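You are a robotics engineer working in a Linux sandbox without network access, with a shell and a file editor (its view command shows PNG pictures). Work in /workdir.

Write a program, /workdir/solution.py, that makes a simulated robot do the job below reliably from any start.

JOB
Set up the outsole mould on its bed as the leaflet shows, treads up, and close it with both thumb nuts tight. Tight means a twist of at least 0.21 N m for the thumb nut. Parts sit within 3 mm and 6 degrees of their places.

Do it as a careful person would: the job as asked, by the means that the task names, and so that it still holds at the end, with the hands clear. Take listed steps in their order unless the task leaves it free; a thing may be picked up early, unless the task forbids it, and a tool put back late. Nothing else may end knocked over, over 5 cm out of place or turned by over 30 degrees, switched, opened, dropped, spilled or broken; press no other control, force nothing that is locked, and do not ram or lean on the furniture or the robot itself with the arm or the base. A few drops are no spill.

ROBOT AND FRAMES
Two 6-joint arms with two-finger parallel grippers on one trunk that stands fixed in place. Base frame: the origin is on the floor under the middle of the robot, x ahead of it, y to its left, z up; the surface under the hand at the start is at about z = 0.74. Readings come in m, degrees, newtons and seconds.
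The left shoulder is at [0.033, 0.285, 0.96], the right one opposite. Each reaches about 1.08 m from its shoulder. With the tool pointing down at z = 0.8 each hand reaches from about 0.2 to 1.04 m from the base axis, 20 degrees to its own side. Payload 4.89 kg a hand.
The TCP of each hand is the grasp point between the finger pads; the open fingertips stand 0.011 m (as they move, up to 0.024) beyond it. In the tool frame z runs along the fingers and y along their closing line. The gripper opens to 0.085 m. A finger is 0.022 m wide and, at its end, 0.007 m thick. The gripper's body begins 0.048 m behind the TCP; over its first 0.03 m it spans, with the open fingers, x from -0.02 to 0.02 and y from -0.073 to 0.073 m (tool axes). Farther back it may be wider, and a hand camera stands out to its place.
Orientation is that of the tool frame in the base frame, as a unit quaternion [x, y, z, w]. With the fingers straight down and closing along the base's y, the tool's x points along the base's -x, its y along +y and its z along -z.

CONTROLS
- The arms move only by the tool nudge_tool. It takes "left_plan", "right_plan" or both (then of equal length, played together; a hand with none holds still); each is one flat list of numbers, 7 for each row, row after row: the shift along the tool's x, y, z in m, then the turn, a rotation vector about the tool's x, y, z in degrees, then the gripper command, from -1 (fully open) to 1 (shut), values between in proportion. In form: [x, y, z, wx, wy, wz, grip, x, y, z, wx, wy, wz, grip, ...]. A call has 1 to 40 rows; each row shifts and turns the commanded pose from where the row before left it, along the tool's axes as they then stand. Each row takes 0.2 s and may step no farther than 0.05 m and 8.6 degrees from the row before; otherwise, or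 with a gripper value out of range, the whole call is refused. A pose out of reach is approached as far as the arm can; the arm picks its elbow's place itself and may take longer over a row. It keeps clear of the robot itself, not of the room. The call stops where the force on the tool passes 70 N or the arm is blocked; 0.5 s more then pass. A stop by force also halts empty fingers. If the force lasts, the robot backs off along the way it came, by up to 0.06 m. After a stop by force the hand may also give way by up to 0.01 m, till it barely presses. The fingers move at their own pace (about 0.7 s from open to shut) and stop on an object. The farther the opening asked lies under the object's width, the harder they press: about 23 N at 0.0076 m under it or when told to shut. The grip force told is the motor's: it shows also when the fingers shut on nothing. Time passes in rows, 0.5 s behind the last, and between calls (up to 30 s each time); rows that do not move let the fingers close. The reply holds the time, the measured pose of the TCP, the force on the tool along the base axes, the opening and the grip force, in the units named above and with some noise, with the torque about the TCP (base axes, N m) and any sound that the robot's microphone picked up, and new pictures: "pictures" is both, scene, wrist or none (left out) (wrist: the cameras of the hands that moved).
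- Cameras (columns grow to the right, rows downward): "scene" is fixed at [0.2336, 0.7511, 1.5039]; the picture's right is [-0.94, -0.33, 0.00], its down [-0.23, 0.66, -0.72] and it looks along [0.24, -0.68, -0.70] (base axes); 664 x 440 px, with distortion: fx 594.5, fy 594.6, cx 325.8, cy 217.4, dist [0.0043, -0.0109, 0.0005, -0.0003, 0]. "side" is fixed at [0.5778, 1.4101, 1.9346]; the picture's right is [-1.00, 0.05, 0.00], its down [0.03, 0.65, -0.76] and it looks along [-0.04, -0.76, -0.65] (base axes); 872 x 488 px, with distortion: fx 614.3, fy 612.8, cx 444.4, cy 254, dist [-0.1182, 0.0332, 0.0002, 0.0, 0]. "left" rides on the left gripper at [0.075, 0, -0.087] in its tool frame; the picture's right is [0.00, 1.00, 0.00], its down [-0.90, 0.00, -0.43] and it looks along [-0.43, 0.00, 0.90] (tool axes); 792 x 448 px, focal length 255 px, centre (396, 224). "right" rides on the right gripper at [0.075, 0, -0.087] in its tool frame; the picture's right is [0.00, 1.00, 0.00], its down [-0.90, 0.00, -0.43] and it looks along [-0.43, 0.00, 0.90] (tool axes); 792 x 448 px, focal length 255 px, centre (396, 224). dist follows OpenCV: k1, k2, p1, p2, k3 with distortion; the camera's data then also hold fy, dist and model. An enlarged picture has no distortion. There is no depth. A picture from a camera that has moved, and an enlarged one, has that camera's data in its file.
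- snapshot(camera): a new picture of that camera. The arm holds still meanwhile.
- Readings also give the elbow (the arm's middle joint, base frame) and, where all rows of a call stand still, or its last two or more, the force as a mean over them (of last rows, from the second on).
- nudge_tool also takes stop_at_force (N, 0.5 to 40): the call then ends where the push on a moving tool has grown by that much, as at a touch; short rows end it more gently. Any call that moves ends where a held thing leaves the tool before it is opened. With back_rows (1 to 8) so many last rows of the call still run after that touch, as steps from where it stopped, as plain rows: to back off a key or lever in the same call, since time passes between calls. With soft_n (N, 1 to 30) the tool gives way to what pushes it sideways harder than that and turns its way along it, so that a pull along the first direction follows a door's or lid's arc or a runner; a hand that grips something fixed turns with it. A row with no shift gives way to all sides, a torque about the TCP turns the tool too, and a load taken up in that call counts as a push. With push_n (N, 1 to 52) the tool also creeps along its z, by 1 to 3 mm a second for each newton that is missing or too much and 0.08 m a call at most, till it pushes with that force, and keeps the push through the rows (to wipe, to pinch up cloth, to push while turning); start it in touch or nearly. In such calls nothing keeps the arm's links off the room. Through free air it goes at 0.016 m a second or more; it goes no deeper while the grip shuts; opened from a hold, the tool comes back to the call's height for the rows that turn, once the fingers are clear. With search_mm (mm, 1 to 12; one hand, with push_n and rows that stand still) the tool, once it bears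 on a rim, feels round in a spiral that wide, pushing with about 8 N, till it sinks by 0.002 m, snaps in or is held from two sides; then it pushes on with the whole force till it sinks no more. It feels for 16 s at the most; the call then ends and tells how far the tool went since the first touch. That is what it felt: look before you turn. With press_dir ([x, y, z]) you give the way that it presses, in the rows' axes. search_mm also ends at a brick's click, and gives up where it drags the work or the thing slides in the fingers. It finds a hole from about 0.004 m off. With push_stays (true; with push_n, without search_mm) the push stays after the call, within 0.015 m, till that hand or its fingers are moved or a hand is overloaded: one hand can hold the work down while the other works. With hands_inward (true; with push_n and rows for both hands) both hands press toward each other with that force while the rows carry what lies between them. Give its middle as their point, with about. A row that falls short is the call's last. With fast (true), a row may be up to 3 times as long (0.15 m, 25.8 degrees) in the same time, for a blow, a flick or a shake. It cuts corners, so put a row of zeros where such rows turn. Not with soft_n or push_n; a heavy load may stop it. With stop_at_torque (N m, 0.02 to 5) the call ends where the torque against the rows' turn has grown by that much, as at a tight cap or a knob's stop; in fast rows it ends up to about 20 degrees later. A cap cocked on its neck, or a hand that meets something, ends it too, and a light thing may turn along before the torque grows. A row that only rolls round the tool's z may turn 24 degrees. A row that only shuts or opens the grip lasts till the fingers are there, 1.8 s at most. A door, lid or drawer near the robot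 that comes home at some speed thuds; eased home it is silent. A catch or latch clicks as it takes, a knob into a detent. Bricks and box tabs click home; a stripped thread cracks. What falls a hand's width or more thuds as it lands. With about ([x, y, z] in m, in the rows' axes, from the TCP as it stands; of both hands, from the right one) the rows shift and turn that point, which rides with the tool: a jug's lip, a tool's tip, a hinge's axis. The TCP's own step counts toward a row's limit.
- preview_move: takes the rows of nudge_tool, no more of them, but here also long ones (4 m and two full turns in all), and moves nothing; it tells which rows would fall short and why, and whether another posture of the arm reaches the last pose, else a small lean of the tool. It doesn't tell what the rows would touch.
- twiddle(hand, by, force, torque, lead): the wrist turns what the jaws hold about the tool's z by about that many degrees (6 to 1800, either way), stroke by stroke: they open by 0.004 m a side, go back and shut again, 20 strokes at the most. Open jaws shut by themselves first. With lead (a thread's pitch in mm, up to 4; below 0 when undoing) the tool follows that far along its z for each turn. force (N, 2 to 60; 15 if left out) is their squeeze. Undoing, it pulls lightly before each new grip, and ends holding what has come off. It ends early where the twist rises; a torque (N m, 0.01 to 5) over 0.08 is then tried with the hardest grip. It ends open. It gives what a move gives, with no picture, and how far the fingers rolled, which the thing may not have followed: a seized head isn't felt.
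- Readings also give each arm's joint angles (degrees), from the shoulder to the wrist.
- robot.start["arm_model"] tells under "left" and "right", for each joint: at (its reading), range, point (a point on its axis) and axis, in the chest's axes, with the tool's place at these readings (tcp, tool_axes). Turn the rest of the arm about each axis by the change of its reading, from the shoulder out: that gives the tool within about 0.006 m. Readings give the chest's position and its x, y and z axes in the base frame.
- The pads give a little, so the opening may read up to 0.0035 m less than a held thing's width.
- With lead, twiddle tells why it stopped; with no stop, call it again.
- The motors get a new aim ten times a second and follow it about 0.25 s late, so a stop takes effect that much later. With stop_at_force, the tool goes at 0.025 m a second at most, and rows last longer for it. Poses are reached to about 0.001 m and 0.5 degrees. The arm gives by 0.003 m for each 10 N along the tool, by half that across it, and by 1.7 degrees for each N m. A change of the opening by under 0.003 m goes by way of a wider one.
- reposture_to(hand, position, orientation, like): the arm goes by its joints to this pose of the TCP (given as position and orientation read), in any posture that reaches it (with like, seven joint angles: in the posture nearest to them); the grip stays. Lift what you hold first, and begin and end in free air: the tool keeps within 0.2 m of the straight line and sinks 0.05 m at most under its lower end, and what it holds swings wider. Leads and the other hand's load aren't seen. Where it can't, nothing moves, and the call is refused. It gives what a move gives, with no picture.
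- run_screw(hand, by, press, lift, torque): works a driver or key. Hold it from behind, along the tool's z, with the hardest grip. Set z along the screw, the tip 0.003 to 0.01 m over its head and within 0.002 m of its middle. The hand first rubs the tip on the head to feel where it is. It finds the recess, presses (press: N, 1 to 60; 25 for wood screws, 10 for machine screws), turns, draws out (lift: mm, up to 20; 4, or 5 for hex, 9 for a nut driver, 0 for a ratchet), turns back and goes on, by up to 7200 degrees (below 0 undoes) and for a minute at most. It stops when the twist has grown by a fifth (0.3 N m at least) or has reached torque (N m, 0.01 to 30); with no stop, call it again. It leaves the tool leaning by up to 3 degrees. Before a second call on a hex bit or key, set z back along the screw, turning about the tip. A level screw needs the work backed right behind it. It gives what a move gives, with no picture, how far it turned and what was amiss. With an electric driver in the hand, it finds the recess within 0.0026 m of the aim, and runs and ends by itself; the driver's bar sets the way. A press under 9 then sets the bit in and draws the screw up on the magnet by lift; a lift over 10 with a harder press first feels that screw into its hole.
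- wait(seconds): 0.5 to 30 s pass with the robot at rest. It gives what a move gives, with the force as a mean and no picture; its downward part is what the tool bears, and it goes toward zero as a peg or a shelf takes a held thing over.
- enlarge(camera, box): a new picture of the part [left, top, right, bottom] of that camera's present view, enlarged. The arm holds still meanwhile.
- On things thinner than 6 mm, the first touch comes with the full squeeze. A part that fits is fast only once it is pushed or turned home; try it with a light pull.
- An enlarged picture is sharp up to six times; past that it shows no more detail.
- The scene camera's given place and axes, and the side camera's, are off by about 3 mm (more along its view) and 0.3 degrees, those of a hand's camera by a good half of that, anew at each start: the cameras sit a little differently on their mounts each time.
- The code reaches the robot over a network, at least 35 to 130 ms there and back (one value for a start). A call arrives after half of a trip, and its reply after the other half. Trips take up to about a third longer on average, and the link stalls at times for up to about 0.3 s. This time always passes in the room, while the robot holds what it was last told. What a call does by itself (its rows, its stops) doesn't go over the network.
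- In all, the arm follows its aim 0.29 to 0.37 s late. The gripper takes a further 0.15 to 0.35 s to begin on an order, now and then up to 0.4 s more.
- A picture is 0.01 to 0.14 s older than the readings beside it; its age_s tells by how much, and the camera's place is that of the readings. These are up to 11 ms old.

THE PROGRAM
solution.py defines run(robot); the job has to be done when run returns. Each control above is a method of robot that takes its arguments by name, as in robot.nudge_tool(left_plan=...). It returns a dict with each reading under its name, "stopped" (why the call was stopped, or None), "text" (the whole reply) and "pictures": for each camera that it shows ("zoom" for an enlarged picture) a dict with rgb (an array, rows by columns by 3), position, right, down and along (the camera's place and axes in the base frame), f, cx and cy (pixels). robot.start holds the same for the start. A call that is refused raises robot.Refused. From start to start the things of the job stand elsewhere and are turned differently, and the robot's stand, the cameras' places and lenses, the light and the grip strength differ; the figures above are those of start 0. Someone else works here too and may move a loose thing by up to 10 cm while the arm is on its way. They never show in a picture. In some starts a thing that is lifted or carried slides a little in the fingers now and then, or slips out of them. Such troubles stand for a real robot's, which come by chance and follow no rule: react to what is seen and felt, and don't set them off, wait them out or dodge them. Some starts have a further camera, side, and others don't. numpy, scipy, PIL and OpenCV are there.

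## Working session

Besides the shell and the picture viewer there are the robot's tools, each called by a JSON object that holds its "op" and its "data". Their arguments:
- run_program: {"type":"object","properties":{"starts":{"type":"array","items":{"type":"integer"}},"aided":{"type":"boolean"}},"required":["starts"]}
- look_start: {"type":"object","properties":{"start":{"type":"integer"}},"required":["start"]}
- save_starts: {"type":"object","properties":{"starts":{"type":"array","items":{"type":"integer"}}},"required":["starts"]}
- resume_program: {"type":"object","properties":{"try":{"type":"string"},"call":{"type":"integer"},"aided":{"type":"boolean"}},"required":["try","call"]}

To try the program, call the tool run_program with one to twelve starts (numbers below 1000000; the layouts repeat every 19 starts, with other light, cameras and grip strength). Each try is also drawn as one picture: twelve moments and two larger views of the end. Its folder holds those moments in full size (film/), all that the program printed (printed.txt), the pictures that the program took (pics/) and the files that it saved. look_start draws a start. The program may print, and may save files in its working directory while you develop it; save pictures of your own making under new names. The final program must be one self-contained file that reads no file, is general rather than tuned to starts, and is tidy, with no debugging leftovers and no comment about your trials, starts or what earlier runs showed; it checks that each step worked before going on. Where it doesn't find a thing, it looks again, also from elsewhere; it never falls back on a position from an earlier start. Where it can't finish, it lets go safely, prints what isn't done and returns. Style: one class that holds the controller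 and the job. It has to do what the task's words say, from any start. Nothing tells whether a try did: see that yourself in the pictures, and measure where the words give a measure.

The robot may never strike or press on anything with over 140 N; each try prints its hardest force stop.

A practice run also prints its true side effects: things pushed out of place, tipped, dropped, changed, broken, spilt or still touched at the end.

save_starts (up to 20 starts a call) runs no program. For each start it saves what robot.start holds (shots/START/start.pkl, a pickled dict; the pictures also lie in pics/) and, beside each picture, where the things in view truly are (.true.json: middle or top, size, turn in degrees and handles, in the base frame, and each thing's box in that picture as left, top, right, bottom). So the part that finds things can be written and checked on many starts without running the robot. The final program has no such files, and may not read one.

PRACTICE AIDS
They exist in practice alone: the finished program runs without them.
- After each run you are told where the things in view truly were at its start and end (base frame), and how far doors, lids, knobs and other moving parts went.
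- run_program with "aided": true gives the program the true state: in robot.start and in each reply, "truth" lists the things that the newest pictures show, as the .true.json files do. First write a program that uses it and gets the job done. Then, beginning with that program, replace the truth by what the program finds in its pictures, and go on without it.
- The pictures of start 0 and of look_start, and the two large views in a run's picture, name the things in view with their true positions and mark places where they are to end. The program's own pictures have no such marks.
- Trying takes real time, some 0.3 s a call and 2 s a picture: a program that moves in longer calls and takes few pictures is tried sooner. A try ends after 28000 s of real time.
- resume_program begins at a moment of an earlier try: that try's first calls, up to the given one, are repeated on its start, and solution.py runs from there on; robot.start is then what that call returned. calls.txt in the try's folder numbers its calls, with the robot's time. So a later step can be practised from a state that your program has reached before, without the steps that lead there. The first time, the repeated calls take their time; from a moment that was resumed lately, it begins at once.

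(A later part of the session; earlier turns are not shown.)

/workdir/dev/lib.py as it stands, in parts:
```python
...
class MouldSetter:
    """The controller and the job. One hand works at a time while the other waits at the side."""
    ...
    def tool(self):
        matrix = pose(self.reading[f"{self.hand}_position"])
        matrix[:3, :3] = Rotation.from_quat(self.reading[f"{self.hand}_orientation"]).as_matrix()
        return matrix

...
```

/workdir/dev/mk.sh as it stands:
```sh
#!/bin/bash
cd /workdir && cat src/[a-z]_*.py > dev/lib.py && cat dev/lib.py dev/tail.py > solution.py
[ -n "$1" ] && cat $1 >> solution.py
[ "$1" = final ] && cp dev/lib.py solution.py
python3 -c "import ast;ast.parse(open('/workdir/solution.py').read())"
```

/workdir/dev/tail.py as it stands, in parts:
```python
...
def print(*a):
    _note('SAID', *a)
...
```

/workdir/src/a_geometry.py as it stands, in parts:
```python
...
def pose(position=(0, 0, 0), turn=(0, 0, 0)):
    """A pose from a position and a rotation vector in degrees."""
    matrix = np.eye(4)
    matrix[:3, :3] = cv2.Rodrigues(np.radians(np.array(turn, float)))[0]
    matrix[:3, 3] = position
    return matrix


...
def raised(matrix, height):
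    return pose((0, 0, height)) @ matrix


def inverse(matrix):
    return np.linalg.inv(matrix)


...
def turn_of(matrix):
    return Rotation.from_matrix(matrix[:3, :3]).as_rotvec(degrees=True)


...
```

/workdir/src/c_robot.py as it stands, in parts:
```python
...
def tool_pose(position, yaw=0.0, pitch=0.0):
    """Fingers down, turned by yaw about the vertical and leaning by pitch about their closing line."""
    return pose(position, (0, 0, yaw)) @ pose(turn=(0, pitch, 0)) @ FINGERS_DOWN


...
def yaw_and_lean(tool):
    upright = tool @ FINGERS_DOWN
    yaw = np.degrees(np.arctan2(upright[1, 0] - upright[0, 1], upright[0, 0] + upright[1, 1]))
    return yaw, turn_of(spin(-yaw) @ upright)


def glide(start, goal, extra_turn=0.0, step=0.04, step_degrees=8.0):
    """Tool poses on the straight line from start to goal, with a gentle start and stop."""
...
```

View /workdir/start0/pics/000_scene.png

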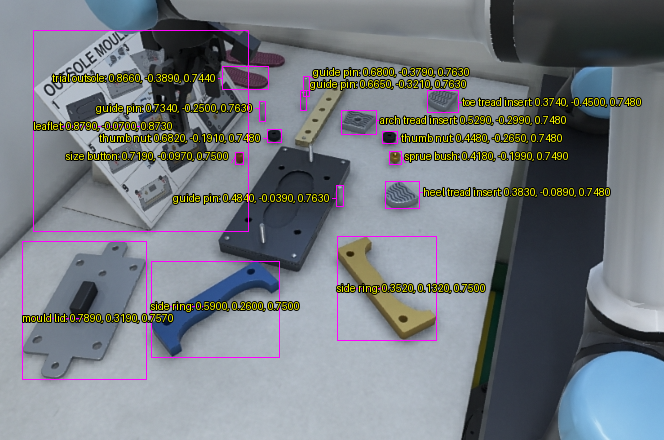

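```bash
cd /workdir; sed -n 368,382p runs/009_start0/calls.txt | cut -c1-200; cat > dev/x_nut1.py <<'EOF'

_say = __builtins__['print'] if isinstance(__builtins__, dict) else __builtins__.print
def run(robot):
    j = MouldSetter(robot); j.hand = 'right'
    def tq(n=4):
        T = []; F = []
        for _ in range(n):
            j.reading = robot.wait(seconds=0.5); T.append(j.reading['right_torque']); F.append(j.reading['right_contact_force'])
        return np.mean(T, 0), np.mean(F, 0)
    def show(tag, n=4):
        T, F = tq(n)
        _say(tag, 'yaw %.1f z %.1f w %.2f g %.1f' % (yaw_and_lean(j.tool)[0], j.tool[2, 3] * 1e3, j.reading['right_width'] * 1e3, j.reading['right_gripper_force']), 'T', np.round(T, 3), 'F', np.round(F, 1))
    def rows(r, **k):
        j.reading = robot.nudge_tool(right_plan=[float(x) for x in np.ravel(r)], **k)
        if j.reading['stopped']: _say('stopped', j.reading['stopped'])
    def pic():
        robot.enlarge(camera='right', box=[330, 170, 462, 245])
    _say(robot.start['text'])
    j.reading = robot.wait(seconds=1); _say(j.reading['text'])
    show('open', 8)
    robot.snapshot(camera='right')
    pic()
    rows([[0, 0, 0, 0, 0, 0, 1]] * 2); show('shut')
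    for k in range(24):
        rows([[0, 0, 0, 0, 0, 2.0, 1]]); show('turn %d' % k, 3)
        if k % 6 == 5: pic()
    rows([[0, 0, 0, 0, 0, 0, 0]] * 2); show('open'); pic()
EOF
dev/mk.sh dev/x_nut1.py
```

```text
368 833.2 s nudge_tool
369 834.3 s nudge_tool
370 835.4 s nudge_tool
371 837.2 s nudge_tool
372 902.0 s twiddle
373 974.0 s twiddle
374 975.5 s nudge_tool
375 977.5 s nudge_tool
376 979.6 s nudge_tool
377 979.6 s enlarge
378 981.9 s nudge_tool
379 982.0 s enlarge
380 985.5 s nudge_tool
```

{"op": "resume_program", "data": {"try": "009_start0", "call": 373, "aided": true}}

```text
start 0: the program ran to its end; ended at 1093 s after 122 calls; force stops 0; side effects: none; picture: runs/010_start0/film.png
truly, at the start (base frame, m): heel tread insert middle [0.383, -0.089, 0.748], turned -128.0 degrees; arch tread insert middle [0.529, -0.299, 0.748], turned -95.0 degrees; toe tread insert middle [0.374, -0.45, 0.748], turned -14.0 degrees; size button middle [0.719, -0.097, 0.75], turned 171.0 degrees; guide pin middle [0.484, -0.039, 0.763], turned 42.0 degrees; guide pin middle [0.665, -0.321, 0.763], turned 28.0 degrees; guide pin middle [0.68, -0.379, 0.763], turned 44.0 degrees; guide pin middle [0.734, -0.25, 0.763], turned -146.0 degrees; side ring middle [0.352, 0.132, 0.75], turned 139.0 degrees; side ring middle [0.59, 0.26, 0.75], turned -120.0 degrees; mould lid middle [0.789, 0.319, 0.757], turned 103.0 degrees; sprue bush middle [0.418, -0.199, 0.749], turned 7.0 degrees; thumb nut middle [0.682, -0.191, 0.748], turned -12.0 degrees; thumb nut middle [0.448, -0.265, 0.748], turned 47.0 degrees; trial outsole middle [0.866, -0.389, 0.744], turned -4.0 degrees; leaflet middle [0.879, -0.07, 0.873], turned -90.0 degrees
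truly, at the end (base frame, m): heel tread insert middle [0.57, 0.056, 0.767], turned -90.0 degrees; arch tread insert middle [0.571, 0.002, 0.767], turned -90.0 degrees; toe tread insert middle [0.571, -0.055, 0.767], turned -90.0 degrees; size button middle [0.57, 0.002, 0.769], turned -167.0 degrees; guide pin middle [0.523, -0.078, 0.776], turned 75.0 degrees; guide pin middle [0.617, 0.078, 0.776], turned 56.0 degrees; guide pin middle [0.523, 0.078, 0.776], turned 58.0 degrees; guide pin middle [0.617, -0.078, 0.776], turned -172.0 degrees; side ring middle [0.539, 0.0, 0.776], turned -90.0 degrees; side ring middle [0.601, 0.0, 0.775], turned -90.0 degrees; mould lid middle [0.57, 0.001, 0.802], turned -90.0 degrees; sprue bush middle [0.571, 0.061, 0.795], turned 33.0 degrees; thumb nut middle [0.57, 0.118, 0.8], turned 90.0 degrees; thumb nut middle [0.57, -0.118, 0.802], turned 132.0 degrees; leaflet middle [0.879, -0.07, 0.873], turned -90.0 degrees; heel pod middle [0.495, 0.58, 0.747], turned -90.0 degrees
ht_contact_force: [0.9, 1.3, 0.0]
right_mean force: [0.18, -0.11, -0.33]
right_torque: [-0.01, 0.01, 0.0]
right_width: 0.0442
right_gripper_force: 0.1
right_joint angles: [17.4, 26.9, 0.0, 106.9, 134.2, 89.6, 18.2]
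right_elbow: [0.2396, -0.3569, 1.338]
chest position: [0.0, 0.0, 0.9599]
chest axes: [[1.0, 0.0, 0.0], [0.0, 1.0, 0.0], [0.0, 0.0, 1.0]]
open yaw -0.8 z 826.7 w 44.20 g 0.1 T [ 0.    0.01 -0.  ] F [0.3 0.1 0.1]
shut yaw -0.8 z 826.7 w 28.50 g 22.3 T [ 0.04  0.02 -0.01] F [ 0.1 -0.1 -0.1]
turn 0 yaw -2.7 z 826.7 w 28.50 g 22.4 T [-0.02 -0.03  0.05] F [ 0.1  0.4 -0.4]
turn 1 yaw -4.7 z 826.7 w 28.50 g 22.5 T [-0.   -0.01  0.04] F [0.3 0.7 0.1]
turn 2 yaw -6.7 z 826.7 w 28.50 g 22.8 T [ 0.   -0.01  0.03] F [-0.2 -0.1 -0.4]
turn 3 yaw -8.7 z 826.7 w 28.50 g 22.7 T [-0.    0.    0.03] F [ 0.3 -0.3 -0.2]
turn 4 yaw -10.7 z 826.7 w 28.50 g 22.5 T [ 0.01 -0.    0.03] F [-0.2 -0.   0. ]
turn 5 yaw -12.6 z 826.7 w 28.50 g 22.6 T [-0.03  0.01  0.05] F [-0.2 -0.4 -0.6]
turn 6 yaw -14.9 z 826.7 w 28.90 g 22.6 T [0.01 0.03 0.04] F [-0.7 -0.6  0.3]
turn 7 yaw -17.0 z 826.7 w 28.90 g 23.1 T [-0.02  0.    0.05] F [ 0.1 -0.9  0.4]
turn 8 yaw -18.9 z 826.7 w 28.90 g 22.9 T [ 0.01 -0.    0.06] F [ 0.2 -0.4 -0.4]
turn 9 yaw -20.9 z 826.6 w 28.90 g 22.8 T [-0.   -0.02  0.03] F [0.4 0.2 0.3]
turn 10 yaw -23.0 z 826.6 w 28.90 g 22.8 T [-0.01 -0.01  0.05] F [ 0.1  0.2 -0.1]
turn 11 yaw -24.8 z 826.6 w 28.90 g 22.3 T [-0.   -0.    0.06] F [ 0.3 -0.1 -0.5]
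turn 12 yaw -26.8 z 826.6 w 28.90 g 22.9 T [-0.02  0.01  0.05] F [ 0.3  0.2 -0. ]
turn 13 yaw -28.7 z 826.6 w 28.90 g 23.3 T [0.01 0.   0.05] F [0.  0.4 0. ]
turn 14 yaw -30.6 z 826.6 w 28.90 g 23.1 T [-0.02 -0.01  0.05] F [-0.4 -0.1  0.3]
turn 15 yaw -32.8 z 826.6 w 28.90 g 22.7 T [0.   0.01 0.04] F [-0.  -0.3  0.5]
turn 16 yaw -34.8 z 826.6 w 28.90 g 23.0 T [0.01 0.01 0.07] F [ 0.1  0.5 -0.6]
turn 17 yaw -36.7 z 826.6 w 28.90 g 22.8 T [-0.01 -0.01  0.05] F [0.4 0.2 0.5]
turn 18 yaw -38.7 z 826.6 w 28.90 g 23.1 T [-0.02  0.01  0.03] F [-0.2  0.   0.4]
turn 19 yaw -40.7 z 826.6 w 28.90 g 23.0 T [0.01 0.01 0.06] F [ 0.   0.  -0.6]
turn 20 yaw -42.6 z 826.6 w 28.90 g 22.8 T [-0.02  0.01  0.06] F [0.4 0.2 0.2]
turn 21 yaw -44.4 z 826.6 w 28.90 g 22.9 T [-0.02  0.02  0.07] F [0.2 0.5 0.4]
turn 22 yaw -46.7 z 826.6 w 28.90 g 23.3 T [0.02 0.   0.07] F [-0.3  0.3  0.2]
turn 23 yaw -48.7 z 826.5 w 28.90 g 22.5 T [-0.03  0.03  0.05] F [-0.2 -0.5  0.1]
open yaw -49.1 z 826.6 w 43.50 g 0.0 T [ 0.02  0.01 -0.  ] F [-0.3 -0.4  0.3]
```

```bash
cd /workdir; ls runs/010_start0 runs/010_start0/pics; python3 -c "
import cv2,glob,numpy as np
fs=sorted(glob.glob('runs/010_start0/pics/*.png'))
ims=[cv2.resize(cv2.imread(f),(528,299)) for f in fs]
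while len(ims)%3: ims.append(ims[0]*0)
cv2.imwrite('/tmp/a.png',np.vstack([np.hstack(ims[i:i+3]) for i in range(0,len(ims),3)]))
print(fs)"
```

```text
runs/010_start0:
calls.txt
film
film.png
log.txt
pics
printed.txt
solution.py

runs/010_start0/pics:
431_right.json
431_right.png
432_zoom.json
432_zoom.png
462_zoom.json
462_zoom.png
488_zoom.json
488_zoom.png
513_zoom.json
513_zoom.png
539_zoom.json
539_zoom.png
545_zoom.json
545_zoom.png
['runs/010_start0/pics/431_right.png', 'runs/010_start0/pics/432_zoom.png', 'runs/010_start0/pics/462_zoom.png', 'runs/010_start0/pics/488_zoom.png', 'runs/010_start0/pics/513_zoom.png', 'runs/010_start0/pics/539_zoom.png', 'runs/010_start0/pics/545_zoom.png']
```

View /tmp/a.png

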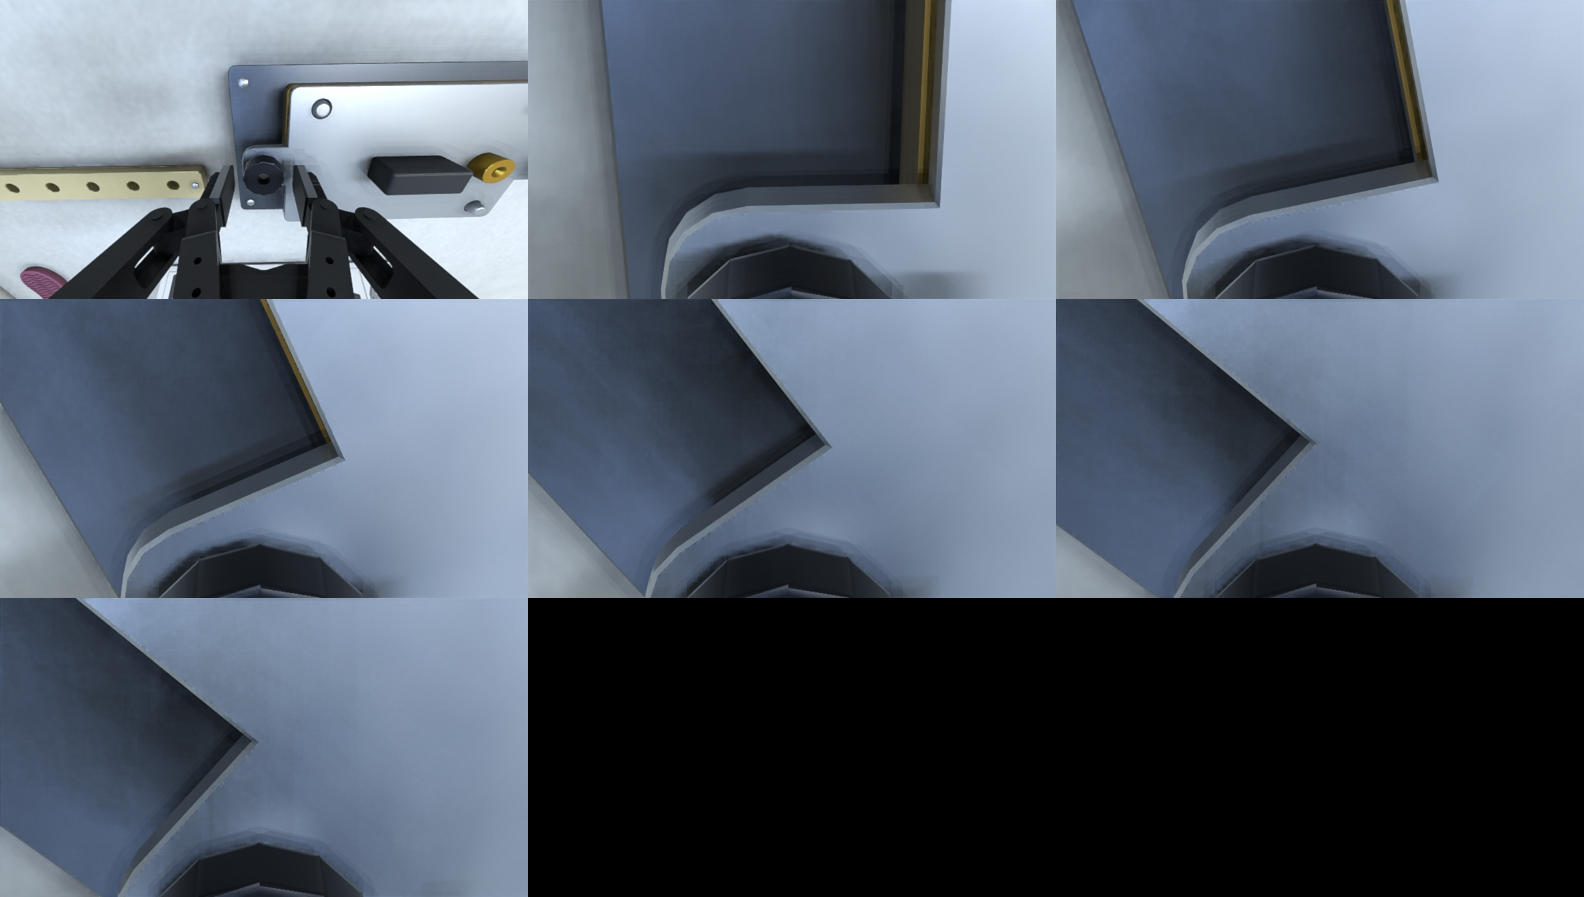

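```bash
cd /workdir; cat > dev/x_nut2.py <<'EOF'

_say = __builtins__['print'] if isinstance(__builtins__, dict) else __builtins__.print
def run(robot):
    j = MouldSetter(robot); j.hand = 'right'
    def tq(n=4):
        T = []; F = []
        for _ in range(n):
            j.reading = robot.wait(seconds=0.5); T.append(j.reading['right_torque']); F.append(j.reading['right_contact_force'])
        return np.mean(T, 0), np.mean(F, 0)
    def show(tag, n=4):
        T, F = tq(n)
        _say(tag, 't %.0f yaw %.1f z %.1f w %.2f g %.1f' % (j.reading['time_s'], yaw_and_lean(j.tool)[0], j.tool[2, 3] * 1e3, j.reading['right_width'] * 1e3, j.reading['right_gripper_force']), 'T', np.round(T, 3), 'F', np.round(F, 1))
        return T[2]
    def rows(r, **k):
        j.reading = robot.nudge_tool(right_plan=[float(x) for x in np.ravel(r)], **k)
        if j.reading['stopped']: _say('stopped', j.reading['stopped'], j.reading['right_torque'])
        return j.reading['stopped']
    def pic():
        robot.enlarge(camera='right', box=[330, 225, 462, 300])
    j.reading = robot.wait(seconds=1)
    rows([[0, 0, 0, 0, 0, -20, 0]] * 3)
    for stroke in range(10):
        rows([[0, 0, 0, 0, 0, 0, 1]] * 2); show('shut', 1)
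        st = rows([[0, 0, 1.25e-3 * 15 / 360, 0, 0, 15, 1]] * 10, stop_at_torque=0.18)
        t = show('stroke %d' % stroke)
        if t > 0.13: break
        rows([[0, 0, 0, 0, 0, 0, 0.1]])
        back = yaw_and_lean(j.tool)[0] - 60
        rows([[0, 0, 0, 0, 0, back / 7, 0.1]] * 7)
    pic()
    for k in range(20):
        rows([[0, 0, 0, 0, 0, 3.0, 1]]); show('turn %d' % k, 3)
        if k % 5 == 4: pic()
    rows([[0, 0, 0, 0, 0, 0, 0]] * 2); show('open'); pic()
EOF
dev/mk.sh dev/x_nut2.py
```

```text
(no output)
```

{"op": "resume_program", "data": {"try": "009_start0", "call": 373, "aided": true}}

```text
start 0: the program ran to its end; ended at 1178 s after 183 calls; force stops 0; side effects: none; picture: runs/011_start0/film.png
truly, at the start (base frame, m): heel tread insert middle [0.383, -0.089, 0.748], turned -128.0 degrees; arch tread insert middle [0.529, -0.299, 0.748], turned -95.0 degrees; toe tread insert middle [0.374, -0.45, 0.748], turned -14.0 degrees; size button middle [0.719, -0.097, 0.75], turned 171.0 degrees; guide pin middle [0.484, -0.039, 0.763], turned 42.0 degrees; guide pin middle [0.665, -0.321, 0.763], turned 28.0 degrees; guide pin middle [0.68, -0.379, 0.763], turned 44.0 degrees; guide pin middle [0.734, -0.25, 0.763], turned -146.0 degrees; side ring middle [0.352, 0.132, 0.75], turned 139.0 degrees; side ring middle [0.59, 0.26, 0.75], turned -120.0 degrees; mould lid middle [0.789, 0.319, 0.757], turned 103.0 degrees; sprue bush middle [0.418, -0.199, 0.749], turned 7.0 degrees; thumb nut middle [0.682, -0.191, 0.748], turned -12.0 degrees; thumb nut middle [0.448, -0.265, 0.748], turned 47.0 degrees; trial outsole middle [0.866, -0.389, 0.744], turned -4.0 degrees; leaflet middle [0.879, -0.07, 0.873], turned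 -90.0 degrees
truly, at the end (base frame, m): guide pin middle [0.523, -0.078, 0.776], turned 75.0 degrees; guide pin middle [0.617, 0.078, 0.776], turned 56.0 degrees; guide pin middle [0.523, 0.078, 0.776], turned 58.0 degrees; guide pin middle [0.617, -0.078, 0.776], turned -172.0 degrees; side ring middle [0.539, 0.0, 0.776], turned -90.0 degrees; side ring middle [0.601, 0.0, 0.775], turned -90.0 degrees; mould lid middle [0.57, 0.001, 0.802], turned -90.0 degrees; sprue bush middle [0.571, 0.061, 0.795], turned 33.0 degrees; thumb nut middle [0.57, 0.118, 0.8], turned 90.0 degrees; thumb nut middle [0.57, -0.118, 0.802], turned 38.0 degrees; leaflet middle [0.879, -0.07, 0.873], turned -90.0 degrees; heel pod middle [0.495, 0.58, 0.747], turned -90.0 degrees; light module middle [0.565, 0.565, 0.747], turned -82.0 degrees; heel pod middle [0.5, 0.64, 0.747], turned -90.0 degrees; trial outsole middle [0.866, -0.389, 0.744], turned -4.0 degrees; forefoot pod middle [0.565, 0.635, 0.747], turned -90.0 degrees
e 7 t 1064 yaw 33.2 z 827.0 w 28.40 g 22.8 T [ 0.01  0.02 -0.05] F [0.2 0.3 0.2]
shut t 1070 yaw 60.0 z 827.1 w 29.40 g 22.5 T [0.02 0.01 0.03] F [1.2 0.2 0.7]
stopped stopped in row 2 (right hand): the torque grew by the amount asked; the commanded pose is now the measured one [0.0, -0.01, -0.22]
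stroke 8 t 1076 yaw 57.9 z 827.1 w 28.40 g 22.4 T [0.01 0.01 0.01] F [-0.2  0.2 -0.3]
shut t 1082 yaw 60.1 z 827.2 w 28.90 g 22.4 T [ 0.03  0.02 -0.05] F [-0.3  0.4  0. ]
stopped stopped in row 3 (right hand): the torque grew by the amount asked; the commanded pose is now the measured one [0.02, -0.03, -0.24]
stroke 9 t 1087 yaw 54.3 z 827.2 w 28.90 g 22.4 T [-0.    0.   -0.05] F [-0.6 -0.4  0.1]
turn 0 t 1095 yaw 56.8 z 827.2 w 28.70 g 23.2 T [-0.02  0.04 -0.05] F [-0.8 -0.4  0.2]
turn 1 t 1099 yaw 54.0 z 827.3 w 28.50 g 22.5 T [-0.01  0.    0.04] F [-0.1  0.2  0.4]
turn 2 t 1103 yaw 50.9 z 827.3 w 28.60 g 23.1 T [-0.01 -0.01  0.06] F [0.  0.1 0.3]
turn 3 t 1107 yaw 48.1 z 827.2 w 28.60 g 22.9 T [-0.04  0.03  0.08] F [ 0.1 -0.1  0.2]
turn 4 t 1111 yaw 45.0 z 827.2 w 28.60 g 22.9 T [-0.02 -0.01  0.05] F [ 0.3 -0.   0.3]
turn 5 t 1115 yaw 41.8 z 827.2 w 28.60 g 22.9 T [-0.08 -0.04  0.07] F [0.5 0.7 0. ]
turn 6 t 1120 yaw 38.9 z 827.2 w 28.60 g 22.5 T [0.03 0.   0.06] F [ 0.  -0.3  0.4]
turn 7 t 1124 yaw 35.9 z 827.2 w 28.60 g 22.4 T [0.02 0.   0.06] F [0.3 0.1 0.1]
turn 8 t 1128 yaw 33.1 z 827.2 w 28.60 g 22.0 T [ 0.   -0.01  0.04] F [ 0.  -0.2 -0.5]
turn 9 t 1132 yaw 30.3 z 827.2 w 28.60 g 22.7 T [-0.14 -0.01  0.16] F [-0.4  0.1 -0.2]
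turn 10 t 1136 yaw 27.3 z 827.2 w 28.60 g 22.7 T [ 0.01 -0.01  0.1 ] F [-0.2  0.8  0. ]
turn 11 t 1140 yaw 24.0 z 827.2 w 28.60 g 22.2 T [-0.08 -0.01  0.12] F [ 0.2  0.3 -0.2]
turn 12 t 1144 yaw 21.1 z 827.2 w 28.60 g 22.7 T [-0.09 -0.03  0.07] F [ 0.4 -0.  -0.2]
turn 13 t 1148 yaw 18.2 z 827.2 w 28.60 g 22.4 T [ 0.02 -0.02  0.08] F [-0.1  0.7 -0. ]
turn 14 t 1152 yaw 15.1 z 827.2 w 28.60 g 22.8 T [0.04 0.   0.09] F [0.  0.4 0.4]
turn 15 t 1156 yaw 12.1 z 827.1 w 28.60 g 23.2 T [-0.07 -0.01  0.08] F [-0.1 -0.6  1. ]
turn 16 t 1160 yaw 9.1 z 827.1 w 28.60 g 22.3 T [0.01 0.   0.06] F [-0.1 -0.2  0.2]
turn 17 t 1164 yaw 6.1 z 827.1 w 28.60 g 22.4 T [ 0.02 -0.03  0.07] F [-0.  -0.2 -0.2]
turn 18 t 1168 yaw 3.1 z 827.0 w 28.60 g 23.3 T [0.02 0.02 0.03] F [ 0.4  0.1 -0.1]
turn 19 t 1172 yaw -0.1 z 827.0 w 28.60 g 23.0 T [0.03 0.   0.09] F [-0.5  0.1  0. ]
open t 1178 yaw -0.1 z 827.0 w 43.10 g 0.1 T [-0.01 -0.01 -0.02] F [ 0.2 -0.2  0.3]
```

```bash
cd /workdir; cat runs/011_start0/printed.txt | head -40
```

```text
shut t 980 yaw 58.9 z 826.7 w 30.00 g 22.7 T [-0.05 -0.03  0.01] F [ 1.2 -1.1  0.2]
stopped stopped in row 2 (right hand): the torque grew by the amount asked; the commanded pose is now the measured one [0.03, 0.02, -0.17]
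stroke 0 t 985 yaw 55.3 z 826.7 w 30.00 g 23.1 T [ 0.01  0.05 -0.  ] F [0.1 0.2 0.5]
shut t 991 yaw 60.0 z 826.8 w 29.80 g 22.9 T [ 0.02  0.   -0.02] F [-0.1  0.6  0. ]
stopped stopped in row 3 (right hand): the torque grew by the amount asked; the commanded pose is now the measured one [0.0, -0.02, -0.19]
stroke 1 t 996 yaw 34.1 z 826.7 w 28.70 g 22.6 T [ 0.   -0.02 -0.03] F [-0.1  0.   0.3]
shut t 1002 yaw 60.3 z 826.9 w 29.70 g 23.6 T [-0.02  0.02  0.05] F [-0.6  0.4  0.2]
stopped stopped in row 2 (right hand): the torque grew by the amount asked; the commanded pose is now the measured one [-0.01, 0.03, -0.17]
stroke 2 t 1008 yaw 54.7 z 826.9 w 28.30 g 23.6 T [ 0.01  0.01 -0.01] F [0.3 0.3 0.3]
shut t 1014 yaw 60.0 z 826.9 w 29.20 g 22.8 T [-0.01 -0.03  0.  ] F [ 0.9  1.  -0.3]
stopped stopped in row 3 (right hand): the torque grew by the amount asked; the commanded pose is now the measured one [0.03, 0.04, -0.21]
stroke 3 t 1019 yaw 45.4 z 826.9 w 28.50 g 22.6 T [ 0.01  0.04 -0.04] F [ 0.4 -0.4  0.3]
shut t 1025 yaw 59.9 z 827.0 w 29.90 g 22.8 T [-0.02 -0.02  0.01] F [ 0.8  0.1 -1.3]
stopped stopped in row 4 (right hand): the torque grew by the amount asked; the commanded pose is now the measured one [0.04, 0.07, -0.21]
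stroke 4 t 1030 yaw 29.4 z 826.9 w 28.60 g 22.7 T [0.01 0.   0.02] F [ 0.3 -0.3  0.2]
shut t 1036 yaw 60.0 z 827.0 w 29.40 g 23.2 T [0.01 0.01 0.05] F [-0.4  0.3 -0.3]
stopped stopped in row 3 (right hand): the torque grew by the amount asked; the commanded pose is now the measured one [0.02, -0.02, -0.22]
stroke 5 t 1041 yaw 49.4 z 826.9 w 28.50 g 22.5 T [ 0.01  0.   -0.04] F [ 0.6 -0.4  0.3]
shut t 1047 yaw 59.7 z 827.0 w 29.50 g 23.4 T [ 0.   -0.03 -0.01] F [-0.8 -0.3  0.5]
stopped stopped in row 3 (right hand): the torque grew by the amount asked; the commanded pose is now the measured one [0.04, 0.04, -0.15]
stroke 6 t 1053 yaw 40.7 z 826.9 w 28.40 g 23.1 T [-0.02  0.   -0.02] F [0.1 0.2 0.1]
shut t 1058 yaw 60.1 z 827.0 w 30.10 g 22.6 T [0.02 0.02 0.02] F [-0.2 -0.7  0.5]
stopped stopped in row 3 (right hand): the torque grew by the amount asked; the commanded pose is now the measured one [0.01, 0.03, -0.21]
stroke 7 t 1064 yaw 33.2 z 827.0 w 28.40 g 22.8 T [ 0.01  0.02 -0.05] F [0.2 0.3 0.2]
shut t 1070 yaw 60.0 z 827.1 w 29.40 g 22.5 T [0.02 0.01 0.03] F [1.2 0.2 0.7]
stopped stopped in row 2 (right hand): the torque grew by the amount asked; the commanded pose is now the measured one [0.0, -0.01, -0.22]
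stroke 8 t 1076 yaw 57.9 z 827.1 w 28.40 g 22.4 T [0.01 0.01 0.01] F [-0.2  0.2 -0.3]
shut t 1082 yaw 60.1 z 827.2 w 28.90 g 22.4 T [ 0.03  0.02 -0.05] F [-0.3  0.4  0. ]
stopped stopped in row 3 (right hand): the torque grew by the amount asked; the commanded pose is now the measured one [0.02, -0.03, -0.24]
stroke 9 t 1087 yaw 54.3 z 827.2 w 28.90 g 22.4 T [-0.    0.   -0.05] F [-0.6 -0.4  0.1]
turn 0 t 1095 yaw 56.8 z 827.2 w 28.70 g 23.2 T [-0.02  0.04 -0.05] F [-0.8 -0.4  0.2]
turn 1 t 1099 yaw 54.0 z 827.3 w 28.50 g 22.5 T [-0.01  0.    0.04] F [-0.1  0.2  0.4]
turn 2 t 1103 yaw 50.9 z 827.3 w 28.60 g 23.1 T [-0.01 -0.01  0.06] F [0.  0.1 0.3]
turn 3 t 1107 yaw 48.1 z 827.2 w 28.60 g 22.9 T [-0.04  0.03  0.08] F [ 0.1 -0.1  0.2]
turn 4 t 1111 yaw 45.0 z 827.2 w 28.60 g 22.9 T [-0.02 -0.01  0.05] F [ 0.3 -0.   0.3]
turn 5 t 1115 yaw 41.8 z 827.2 w 28.60 g 22.9 T [-0.08 -0.04  0.07] F [0.5 0.7 0. ]
turn 6 t 1120 yaw 38.9 z 827.2 w 28.60 g 22.5 T [0.03 0.   0.06] F [ 0.  -0.3  0.4]
turn 7 t 1124 yaw 35.9 z 827.2 w 28.60 g 22.4 T [0.02 0.   0.06] F [0.3 0.1 0.1]
turn 8 t 1128 yaw 33.1 z 827.2 w 28.60 g 22.0 T [ 0.   -0.01  0.04] F [ 0.  -0.2 -0.5]
turn 9 t 1132 yaw 30.3 z 827.2 w 28.60 g 22.7 T [-0.14 -0.01  0.16] F [-0.4  0.1 -0.2]
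```

```bash
cd /workdir; cat > dev/x_arm.py <<'EOF'

_say = __builtins__['print'] if isinstance(__builtins__, dict) else __builtins__.print
def run(robot):
    j = MouldSetter(robot); j.hand = 'left'
    C = [j.tool]
    f = open('arm.txt', 'w')
    def go(path, tag='', **k):
        steps = [inverse(a) @ b for a, b in zip(C + path, path)]
        rows = [[*s[:3, 3], *turn_of(s), -1] for s in steps]
        j.reading = robot.nudge_tool(left_plan=np.ravel(rows).tolist(), **k)
        C[0] = path[-1]
        e = j.tool[:3, 3] - C[0][:3, 3]
        _say(tag, 'cmd', np.round((C[0][:3, 3] - P[:3, 3]) * 1e3, 2), 'err', np.round(e * 1e3, 1), np.round(turn_of(j.tool @ inverse(C[0])), 2), j.reading['left_joint angles'], file=f)
    P = tool_pose((0.57, 0.03, 0.92), -30)
    go(glide(C[0], P) + [P] * 2, 'arrive')
    for k in range(3): go([C[0]] * 2, 'still')
    for ax in (0, 1):
        for sgn in (1, -1):
            for k in range(6):
                go([pose(np.eye(3)[ax] * sgn * 0.3e-3) @ C[0]] * 3, 'ax%d %+d' % (ax, sgn))
    for k in range(6): go(glide(C[0], raised(C[0], -0.005), step=0.002) , 'down')
    rng = np.random.default_rng(0)
    for trial in range(6):
        G = tool_pose((0.57 + rng.uniform(-.06, .06), rng.uniform(-.1, .1), 0.93), rng.uniform(-60, 60))
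        go(glide(C[0], G) + [G] * 2, 'new')
        off = np.zeros(3)
        for k in range(5):
            G = raised(G, -0.008)
            H = pose(off) @ G
            go(glide(C[0], H, step=0.003) + [H], ' desc', stop_at_force=5)
            e = j.tool[:3, 3] - G[:3, 3]
            _say('      true err', np.round(e * 1e3, 1), file=f)
            if k >= 1: off = off - 0.5 * e * (1, 1, 0)
    f.close()
EOF
dev/mk.sh dev/x_arm.py
```

```text
(no output)
```

{"op": "run_program", "data": {"starts": [0]}}

```text
start 0: the program ran to its end; ended at 120 s after 70 calls; force stops 0; side effects: none; picture: runs/012_start0/film.png
truly, at the start (base frame, m): heel tread insert middle [0.383, -0.089, 0.748], turned -128.0 degrees; arch tread insert middle [0.529, -0.299, 0.748], turned -95.0 degrees; toe tread insert middle [0.374, -0.45, 0.748], turned -14.0 degrees; size button middle [0.719, -0.097, 0.75], turned 171.0 degrees; guide pin middle [0.484, -0.039, 0.763], turned 42.0 degrees; guide pin middle [0.665, -0.321, 0.763], turned 28.0 degrees; guide pin middle [0.68, -0.379, 0.763], turned 44.0 degrees; guide pin middle [0.734, -0.25, 0.763], turned -146.0 degrees; side ring middle [0.352, 0.132, 0.75], turned 139.0 degrees; side ring middle [0.59, 0.26, 0.75], turned -120.0 degrees; mould lid middle [0.789, 0.319, 0.757], turned 103.0 degrees; sprue bush middle [0.418, -0.199, 0.749], turned 7.0 degrees; thumb nut middle [0.682, -0.191, 0.748], turned -12.0 degrees; thumb nut middle [0.448, -0.265, 0.748], turned 47.0 degrees; trial outsole middle [0.866, -0.389, 0.744], turned -4.0 degrees; leaflet middle [0.879, -0.07, 0.873], turned -90.0 degrees
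truly, at the end (base frame, m): heel tread insert middle [0.383, -0.089, 0.748], turned -128.0 degrees; arch tread insert middle [0.529, -0.299, 0.748], turned -95.0 degrees; toe tread insert middle [0.374, -0.45, 0.748], turned -14.0 degrees; size button middle [0.719, -0.097, 0.75], turned 171.0 degrees; guide pin middle [0.484, -0.039, 0.763], turned 42.0 degrees; guide pin middle [0.665, -0.321, 0.763], turned 28.0 degrees; guide pin middle [0.68, -0.379, 0.763], turned 44.0 degrees; guide pin middle [0.734, -0.25, 0.763], turned -146.0 degrees; side ring middle [0.352, 0.132, 0.75], turned 139.0 degrees; side ring middle [0.59, 0.26, 0.75], turned -120.0 degrees; mould lid middle [0.789, 0.319, 0.757], turned 103.0 degrees; sprue bush middle [0.418, -0.199, 0.749], turned 7.0 degrees; thumb nut middle [0.682, -0.191, 0.748], turned -12.0 degrees; thumb nut middle [0.448, -0.265, 0.748], turned 47.0 degrees; leaflet middle [0.879, -0.07, 0.873], turned -90.0 degrees; trial outsole middle [0.866, -0.389, 0.744], turned -4.0 degrees
```

```bash
cd /workdir; cat runs/012_start0/arm.txt | head -105
```

```text
arrive cmd [0. 0. 0.] err [ 0.2  0.1 -0.2] [-0.19  0.17 -0.02] [25.3, 25.2, 0.0, 92.5, 117.6, 89.8, -4.7]
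still cmd [0. 0. 0.] err [ 0.2  0.1 -0.1] [-0.19  0.17 -0.02] [25.3, 25.2, 0.0, 92.5, 117.6, 89.8, -4.7]
still cmd [0. 0. 0.] err [ 0.2  0.2 -0.1] [-0.19  0.17 -0.02] [25.3, 25.2, 0.0, 92.5, 117.6, 89.8, -4.7]
still cmd [0. 0. 0.] err [ 0.2  0.2 -0.1] [-0.19  0.17 -0.02] [25.3, 25.2, 0.0, 92.5, 117.6, 89.8, -4.7]
ax0 +1 cmd [0.3 0.  0. ] err [0.9 0.4 0. ] [-0.19  0.17 -0.02] [25.2, 25.3, 0.0, 92.4, 117.6, 89.8, -4.8]
ax0 +1 cmd [0.6 0.  0. ] err [0.6 0.4 0. ] [-0.19  0.17 -0.02] [25.2, 25.3, 0.0, 92.4, 117.6, 89.8, -4.8]
ax0 +1 cmd [0.9 0.  0. ] err [ 0.7 -0.6 -0.1] [-0.19  0.17 -0.02] [25.3, 25.4, 0.0, 92.2, 117.5, 89.8, -4.7]
ax0 +1 cmd [1.2 0.  0. ] err [ 1.3 -0.2  0. ] [-0.19  0.17 -0.02] [25.2, 25.5, 0.0, 92.1, 117.5, 89.8, -4.8]
ax0 +1 cmd [1.5 0.  0. ] err [ 0.9 -0.3  0. ] [-0.19  0.17 -0.02] [25.2, 25.5, 0.0, 92.1, 117.5, 89.8, -4.8]
ax0 +1 cmd [1.8 0.  0. ] err [ 0.6 -0.3  0. ] [-0.19  0.17 -0.02] [25.2, 25.5, 0.0, 92.1, 117.5, 89.8, -4.8]
ax0 -1 cmd [1.5 0.  0. ] err [ 0.9 -0.3  0. ] [-0.19  0.17 -0.02] [25.2, 25.5, 0.0, 92.1, 117.5, 89.8, -4.8]
ax0 -1 cmd [1.2 0.  0. ] err [ 0.2 -0.7 -0.3] [-0.19  0.17 -0.02] [25.3, 25.4, 0.0, 92.2, 117.5, 89.8, -4.7]
ax0 -1 cmd [0.9 0.  0. ] err [ 0.5 -0.7 -0.3] [-0.19  0.17 -0.02] [25.3, 25.4, 0.0, 92.2, 117.5, 89.8, -4.7]
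ax0 -1 cmd [0.6 0.  0. ] err [ 0.7  0.6 -0.1] [-0.19  0.17 -0.02] [25.2, 25.3, 0.0, 92.4, 117.6, 89.8, -4.8]
ax0 -1 cmd [0.3 0.  0. ] err [ 1.   0.5 -0.2] [-0.19  0.17 -0.02] [25.2, 25.3, 0.0, 92.4, 117.6, 89.8, -4.8]
ax0 -1 cmd [0. 0. 0.] err [0.2 0.1 0. ] [-0.19  0.17 -0.02] [25.3, 25.2, 0.0, 92.5, 117.6, 89.8, -4.7]
ax1 +1 cmd [0.  0.3 0. ] err [ 0.2 -0.2  0. ] [-0.19  0.17 -0.02] [25.3, 25.2, 0.0, 92.5, 117.6, 89.8, -4.7]
ax1 +1 cmd [0.  0.6 0. ] err [ 1.3 -0.1 -0.1] [-0.19  0.17 -0.02] [25.2, 25.3, 0.0, 92.4, 117.6, 89.8, -4.8]
ax1 +1 cmd [0.  0.9 0. ] err [0.9 0.5 0. ] [-0.19  0.17 -0.02] [25.1, 25.2, 0.0, 92.5, 117.6, 89.8, -4.9]
ax1 +1 cmd [0.  1.2 0. ] err [0.9 0.1 0. ] [-0.19  0.17 -0.02] [25.1, 25.2, 0.0, 92.5, 117.6, 89.8, -4.9]
ax1 +1 cmd [0.  1.5 0. ] err [ 0.9 -0.2  0. ] [-0.19  0.17 -0.02] [25.1, 25.2, 0.0, 92.5, 117.6, 89.8, -4.9]
ax1 +1 cmd [0.  1.8 0. ] err [ 0.3  0.4 -0.1] [-0.19  0.17 -0.02] [25.1, 25.1, 0.0, 92.7, 117.7, 89.8, -4.9]
ax1 -1 cmd [0.  1.5 0. ] err [ 0.8 -0.4  0. ] [-0.19  0.17 -0.02] [25.1, 25.2, 0.0, 92.5, 117.6, 89.8, -4.9]
ax1 -1 cmd [0.  1.2 0. ] err [ 0.8 -0.   0. ] [-0.19  0.17 -0.02] [25.1, 25.2, 0.0, 92.5, 117.6, 89.8, -4.9]
ax1 -1 cmd [0.  0.9 0. ] err [0.8 0.3 0. ] [-0.19  0.17 -0.02] [25.1, 25.2, 0.0, 92.5, 117.6, 89.8, -4.9]
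ax1 -1 cmd [0.  0.6 0. ] err [ 1.1 -0.4 -0.2] [-0.19  0.17 -0.02] [25.2, 25.3, 0.0, 92.4, 117.6, 89.8, -4.8]
ax1 -1 cmd [0.  0.3 0. ] err [ 1.1 -0.1 -0.2] [-0.19  0.17 -0.02] [25.2, 25.3, 0.0, 92.4, 117.6, 89.8, -4.8]
ax1 -1 cmd [0. 0. 0.] err [ 0.3 -0.1 -0.3] [-0.19  0.17 -0.02] [25.3, 25.2, 0.0, 92.5, 117.6, 89.8, -4.7]
down cmd [ 0.  0. -5.] err [ 0.2 -0.1 -0.4] [-0.19  0.17 -0.02] [25.3, 25.6, 0.0, 92.8, 118.3, 89.8, -4.7]
down cmd [  0.   0. -10.] err [ 0.2  0.3 -0.3] [-0.19  0.17 -0.02] [25.3, 25.9, 0.0, 93.2, 118.9, 89.8, -4.7]
down cmd [  0.   0. -15.] err [ 0.4  0.1 -0.3] [-0.19  0.17 -0.02] [25.3, 26.2, 0.0, 93.5, 119.6, 89.8, -4.7]
down cmd [  0.   0. -20.] err [ 0.5  0.  -0.3] [-0.19  0.17 -0.02] [25.3, 26.6, 0.0, 93.8, 120.3, 89.8, -4.7]
down cmd [  0.   0. -25.] err [ 0.4  0.  -0.4] [-0.19  0.17 -0.02] [25.3, 26.9, 0.0, 94.1, 120.9, 89.8, -4.7]
down cmd [  0.   0. -30.] err [ 0.5  0.1 -0.4] [-0.19  0.17 -0.02] [25.3, 27.3, 0.0, 94.4, 121.6, 89.8, -4.7]
new cmd [ 16.44 -76.04  10.  ] err [ 1.  -0.2 -0.3] [0.21 0.15 0.16] [30.5, 32.5, 0.0, 79.4, 111.7, 90.1, -24.3]
 desc cmd [ 16.44 -76.04   2.  ] err [ 1.3 -0.2 -0.4] [0.21 0.15 0.16] [30.5, 32.9, 0.0, 80.0, 112.7, 90.1, -24.3]
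      true err [ 1.3 -0.2 -0.4]
 desc cmd [ 16.44 -76.04  -6.  ] err [ 1.  -0.1 -0.4] [0.21 0.15 0.16] [30.5, 33.3, 0.0, 80.6, 113.8, 90.1, -24.3]
      true err [ 1.  -0.1 -0.4]
 desc cmd [ 15.95 -76.01 -14.  ] err [ 0.8 -0.5 -0.5] [0.21 0.15 0.16] [30.6, 33.8, 0.0, 81.2, 114.8, 90.1, -24.3]
      true err [ 0.4 -0.5 -0.5]
 desc cmd [ 15.77 -75.79 -22.  ] err [ 0.5  0.4 -0.3] [0.21 0.15 0.16] [30.5, 34.1, 0.0, 81.9, 115.8, 90.1, -24.3]
      true err [-0.1  0.6 -0.3]
 desc cmd [ 15.84 -76.11 -30.  ] err [ 0.4  0.5 -0.9] [0.15 0.05 0.31] [30.5, 34.6, 0.0, 82.4, 116.9, 90.1, -24.3]
      true err [-0.2  0.4 -0.9]
new cmd [-58.02  32.65  10.  ] err [ 0.8 -0.4 -0.1] [-0.01 -0.26  0.16] [24.9, 16.6, 0.0, 103.4, 120.1, 90.1, 74.6]
 desc cmd [-58.02  32.65   2.  ] err [ 0.8 -0.1 -0.2] [ 0.05 -0.1   0.16] [24.9, 17.1, 0.0, 104.1, 121.3, 90.1, 74.6]
      true err [ 0.8 -0.1 -0.2]
 desc cmd [-58.02  32.65  -6.  ] err [ 0.7 -0.1 -0.3] [ 0.05 -0.1   0.16] [24.9, 17.7, 0.0, 104.6, 122.5, 90.1, 74.6]
      true err [ 0.7 -0.1 -0.3]
 desc cmd [-58.38  32.68 -14.  ] err [ 1.5  0.  -0.5] [ 0.05 -0.1   0.16] [24.9, 18.3, 0.0, 105.1, 123.6, 90.1, 74.6]
      true err [ 1.1  0.  -0.5]
 desc cmd [-58.93  32.66 -22.  ] err [ 0.8 -0.2 -0.5] [ 0.05 -0.1   0.16] [25.0, 18.9, 0.0, 105.8, 124.9, 90.1, 74.6]
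      true err [-0.1 -0.2 -0.5]
 desc cmd [-58.89  32.74 -30.  ] err [ 0.6  0.4 -0.8] [ 0.05 -0.1   0.16] [24.9, 19.5, 0.0, 106.4, 126.1, 90.1, 74.6]
      true err [-0.3  0.4 -0.8]
new cmd [12.8 15.9 10. ] err [ 0.9  0.  -1.1] [-0.11 -0.01  0.04] [23.5, 24.8, 0.0, 91.7, 116.6, 89.9, 28.7]
 desc cmd [12.8 15.9  2. ] err [ 0.9  0.4 -1. ] [-0.11 -0.01  0.04] [23.5, 25.3, 0.0, 92.3, 117.6, 89.9, 28.8]
      true err [ 0.9  0.4 -1. ]
 desc cmd [12.8 15.9 -6. ] err [ 0.6  0.1 -1.2] [-0.11 -0.01  0.04] [23.5, 25.8, 0.0, 92.8, 118.7, 89.9, 28.8]
      true err [ 0.6  0.1 -1.2]
 desc cmd [ 12.49  15.85 -14.  ] err [ 0.9  0.2 -1.3] [-0.11 -0.01  0.04] [23.5, 26.3, 0.0, 93.4, 119.8, 89.9, 28.8]
      true err [ 0.6  0.1 -1.3]
 desc cmd [ 12.19  15.8  -22.  ] err [ 0.8 -0.2 -1.7] [-0.11 -0.01  0.04] [23.6, 26.9, 0.0, 93.9, 120.9, 89.9, 28.8]
      true err [ 0.2 -0.3 -1.7]
 desc cmd [ 12.09  15.95 -30.  ] err [ 1.3 -0.2 -2.1] [-0.11 -0.01  0.04] [23.5, 27.5, 0.0, 94.4, 121.9, 89.9, 28.8]
      true err [ 0.6 -0.2 -2.1]
new cmd [52.21 33.17 10.  ] err [ 1.4  0.4 -1.7] [-0.3   0.17 -0.07] [20.6, 27.7, 0.0, 87.2, 114.9, 89.7, -39.1]
 desc cmd [52.21 33.17  2.  ] err [ 0.8  0.4 -1.8] [-0.3   0.17  0.08] [20.6, 28.2, 0.0, 87.9, 116.0, 89.7, -39.0]
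      true err [ 0.8  0.4 -1.8]
 desc cmd [52.21 33.17 -6.  ] err [ 1.2  0.5 -1.9] [-0.3   0.17  0.08] [20.6, 28.7, 0.0, 88.4, 117.0, 89.7, -39.0]
      true err [ 1.2  0.5 -1.9]
 desc cmd [ 51.61  32.91 -14.  ] err [ 0.7  0.3 -2.1] [-0.24  0.27 -0.07] [20.7, 29.1, 0.0, 89.1, 118.1, 89.7, -39.0]
      true err [ 0.1  0.  -2.1]
 desc cmd [ 51.57  32.89 -22.  ] err [ 1.3  0.4 -2.4] [-0.3   0.17  0.08] [20.6, 29.7, 0.0, 89.5, 119.1, 89.7, -39.0]
      true err [ 0.7  0.1 -2.4]
 desc cmd [ 51.22  32.83 -30.  ] err [ 0.9  0.1 -2.5] [-0.3   0.17  0.08] [20.7, 30.2, 0.0, 90.0, 120.2, 89.7, -38.9]
      true err [-0.1 -0.3 -2.5]
new cmd [  42.89 -123.28   10.  ] err [ 0.6 -0.2 -2.3] [ 0.22  0.05 -0.01] [32.7, 39.4, 0.0, 68.2, 107.5, 90.2, 60.3]
 desc cmd [  42.89 -123.28    2.  ] err [ 0.5  0.2 -2.6] [ 0.22  0.05 -0.01] [32.7, 39.8, 0.0, 68.8, 108.4, 90.2, 60.3]
      true err [ 0.5  0.2 -2.6]
 desc cmd [  42.89 -123.28   -6.  ] err [ 0.7 -0.2 -2.5] [ 0.22  0.05 -0.01] [32.7, 40.2, 0.0, 69.3, 109.4, 90.2, 60.3]
      true err [ 0.7 -0.2 -2.5]
 desc cmd [  42.53 -123.17  -14.  ] err [ 0.7 -0.1 -2.8] [ 0.22  0.05 -0.01] [32.7, 40.6, 0.0, 70.0, 110.4, 90.2, 60.3]
      true err [ 0.3 -0.  -2.8]
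 desc cmd [  42.38 -123.17  -22.  ] err [ 1.2 -0.3 -2.8] [ 0.22  0.05 -0.01] [32.7, 41.0, 0.0, 70.4, 111.3, 90.2, 60.3]
      true err [ 0.7 -0.2 -2.8]
 desc cmd [  42.02 -123.06  -30.  ] err [ 1.6 -0.2 -3.1] [ 0.22  0.05 -0.01] [32.7, 41.4, 0.0, 71.0, 112.3, 90.2, 60.3]
      true err [ 0.7 -0.  -3.1]
new cmd [-38.92  42.64  10.  ] err [ 1.   0.3 -3.9] [-0.    0.11  0.18] [23.1, 18.0, 0.0, 102.0, 119.9, 90.0, 28.3]
 desc cmd [-38.92  42.64   2.  ] err [ 0.7  0.5 -3.3] [-0.    0.11  0.18] [23.1, 18.5, 0.0, 102.6, 121.0, 90.0, 28.3]
      true err [ 0.7  0.5 -3.3]
 desc cmd [-38.92  42.64  -6.  ] err [ 1.2 -0.  -3.2] [-0.    0.11  0.18] [23.1, 19.1, 0.0, 103.1, 122.1, 90.0, 28.3]
      true err [ 1.2 -0.  -3.2]
 desc cmd [-39.53  42.65 -14.  ] err [ 1.7  0.2 -3.8] [-0.    0.11  0.18] [23.1, 19.7, 0.0, 103.7, 123.3, 90.0, 28.3]
      true err [ 1.1  0.3 -3.8]
 desc cmd [-40.09  42.52 -22.  ] err [ 1.2  0.2 -3. ] [-0.    0.11  0.18] [23.2, 20.2, 0.0, 104.2, 124.4, 90.0, 28.3]
      true err [ 0.   0.1 -3. ]
 desc cmd [-40.1   42.49 -30.  ] err [ 1.4  0.1 -2.8] [-0.    0.11  0.18] [23.2, 20.9, 0.0, 104.7, 125.5, 90.0, 28.3]
      true err [ 0.2 -0.  -2.8]
```

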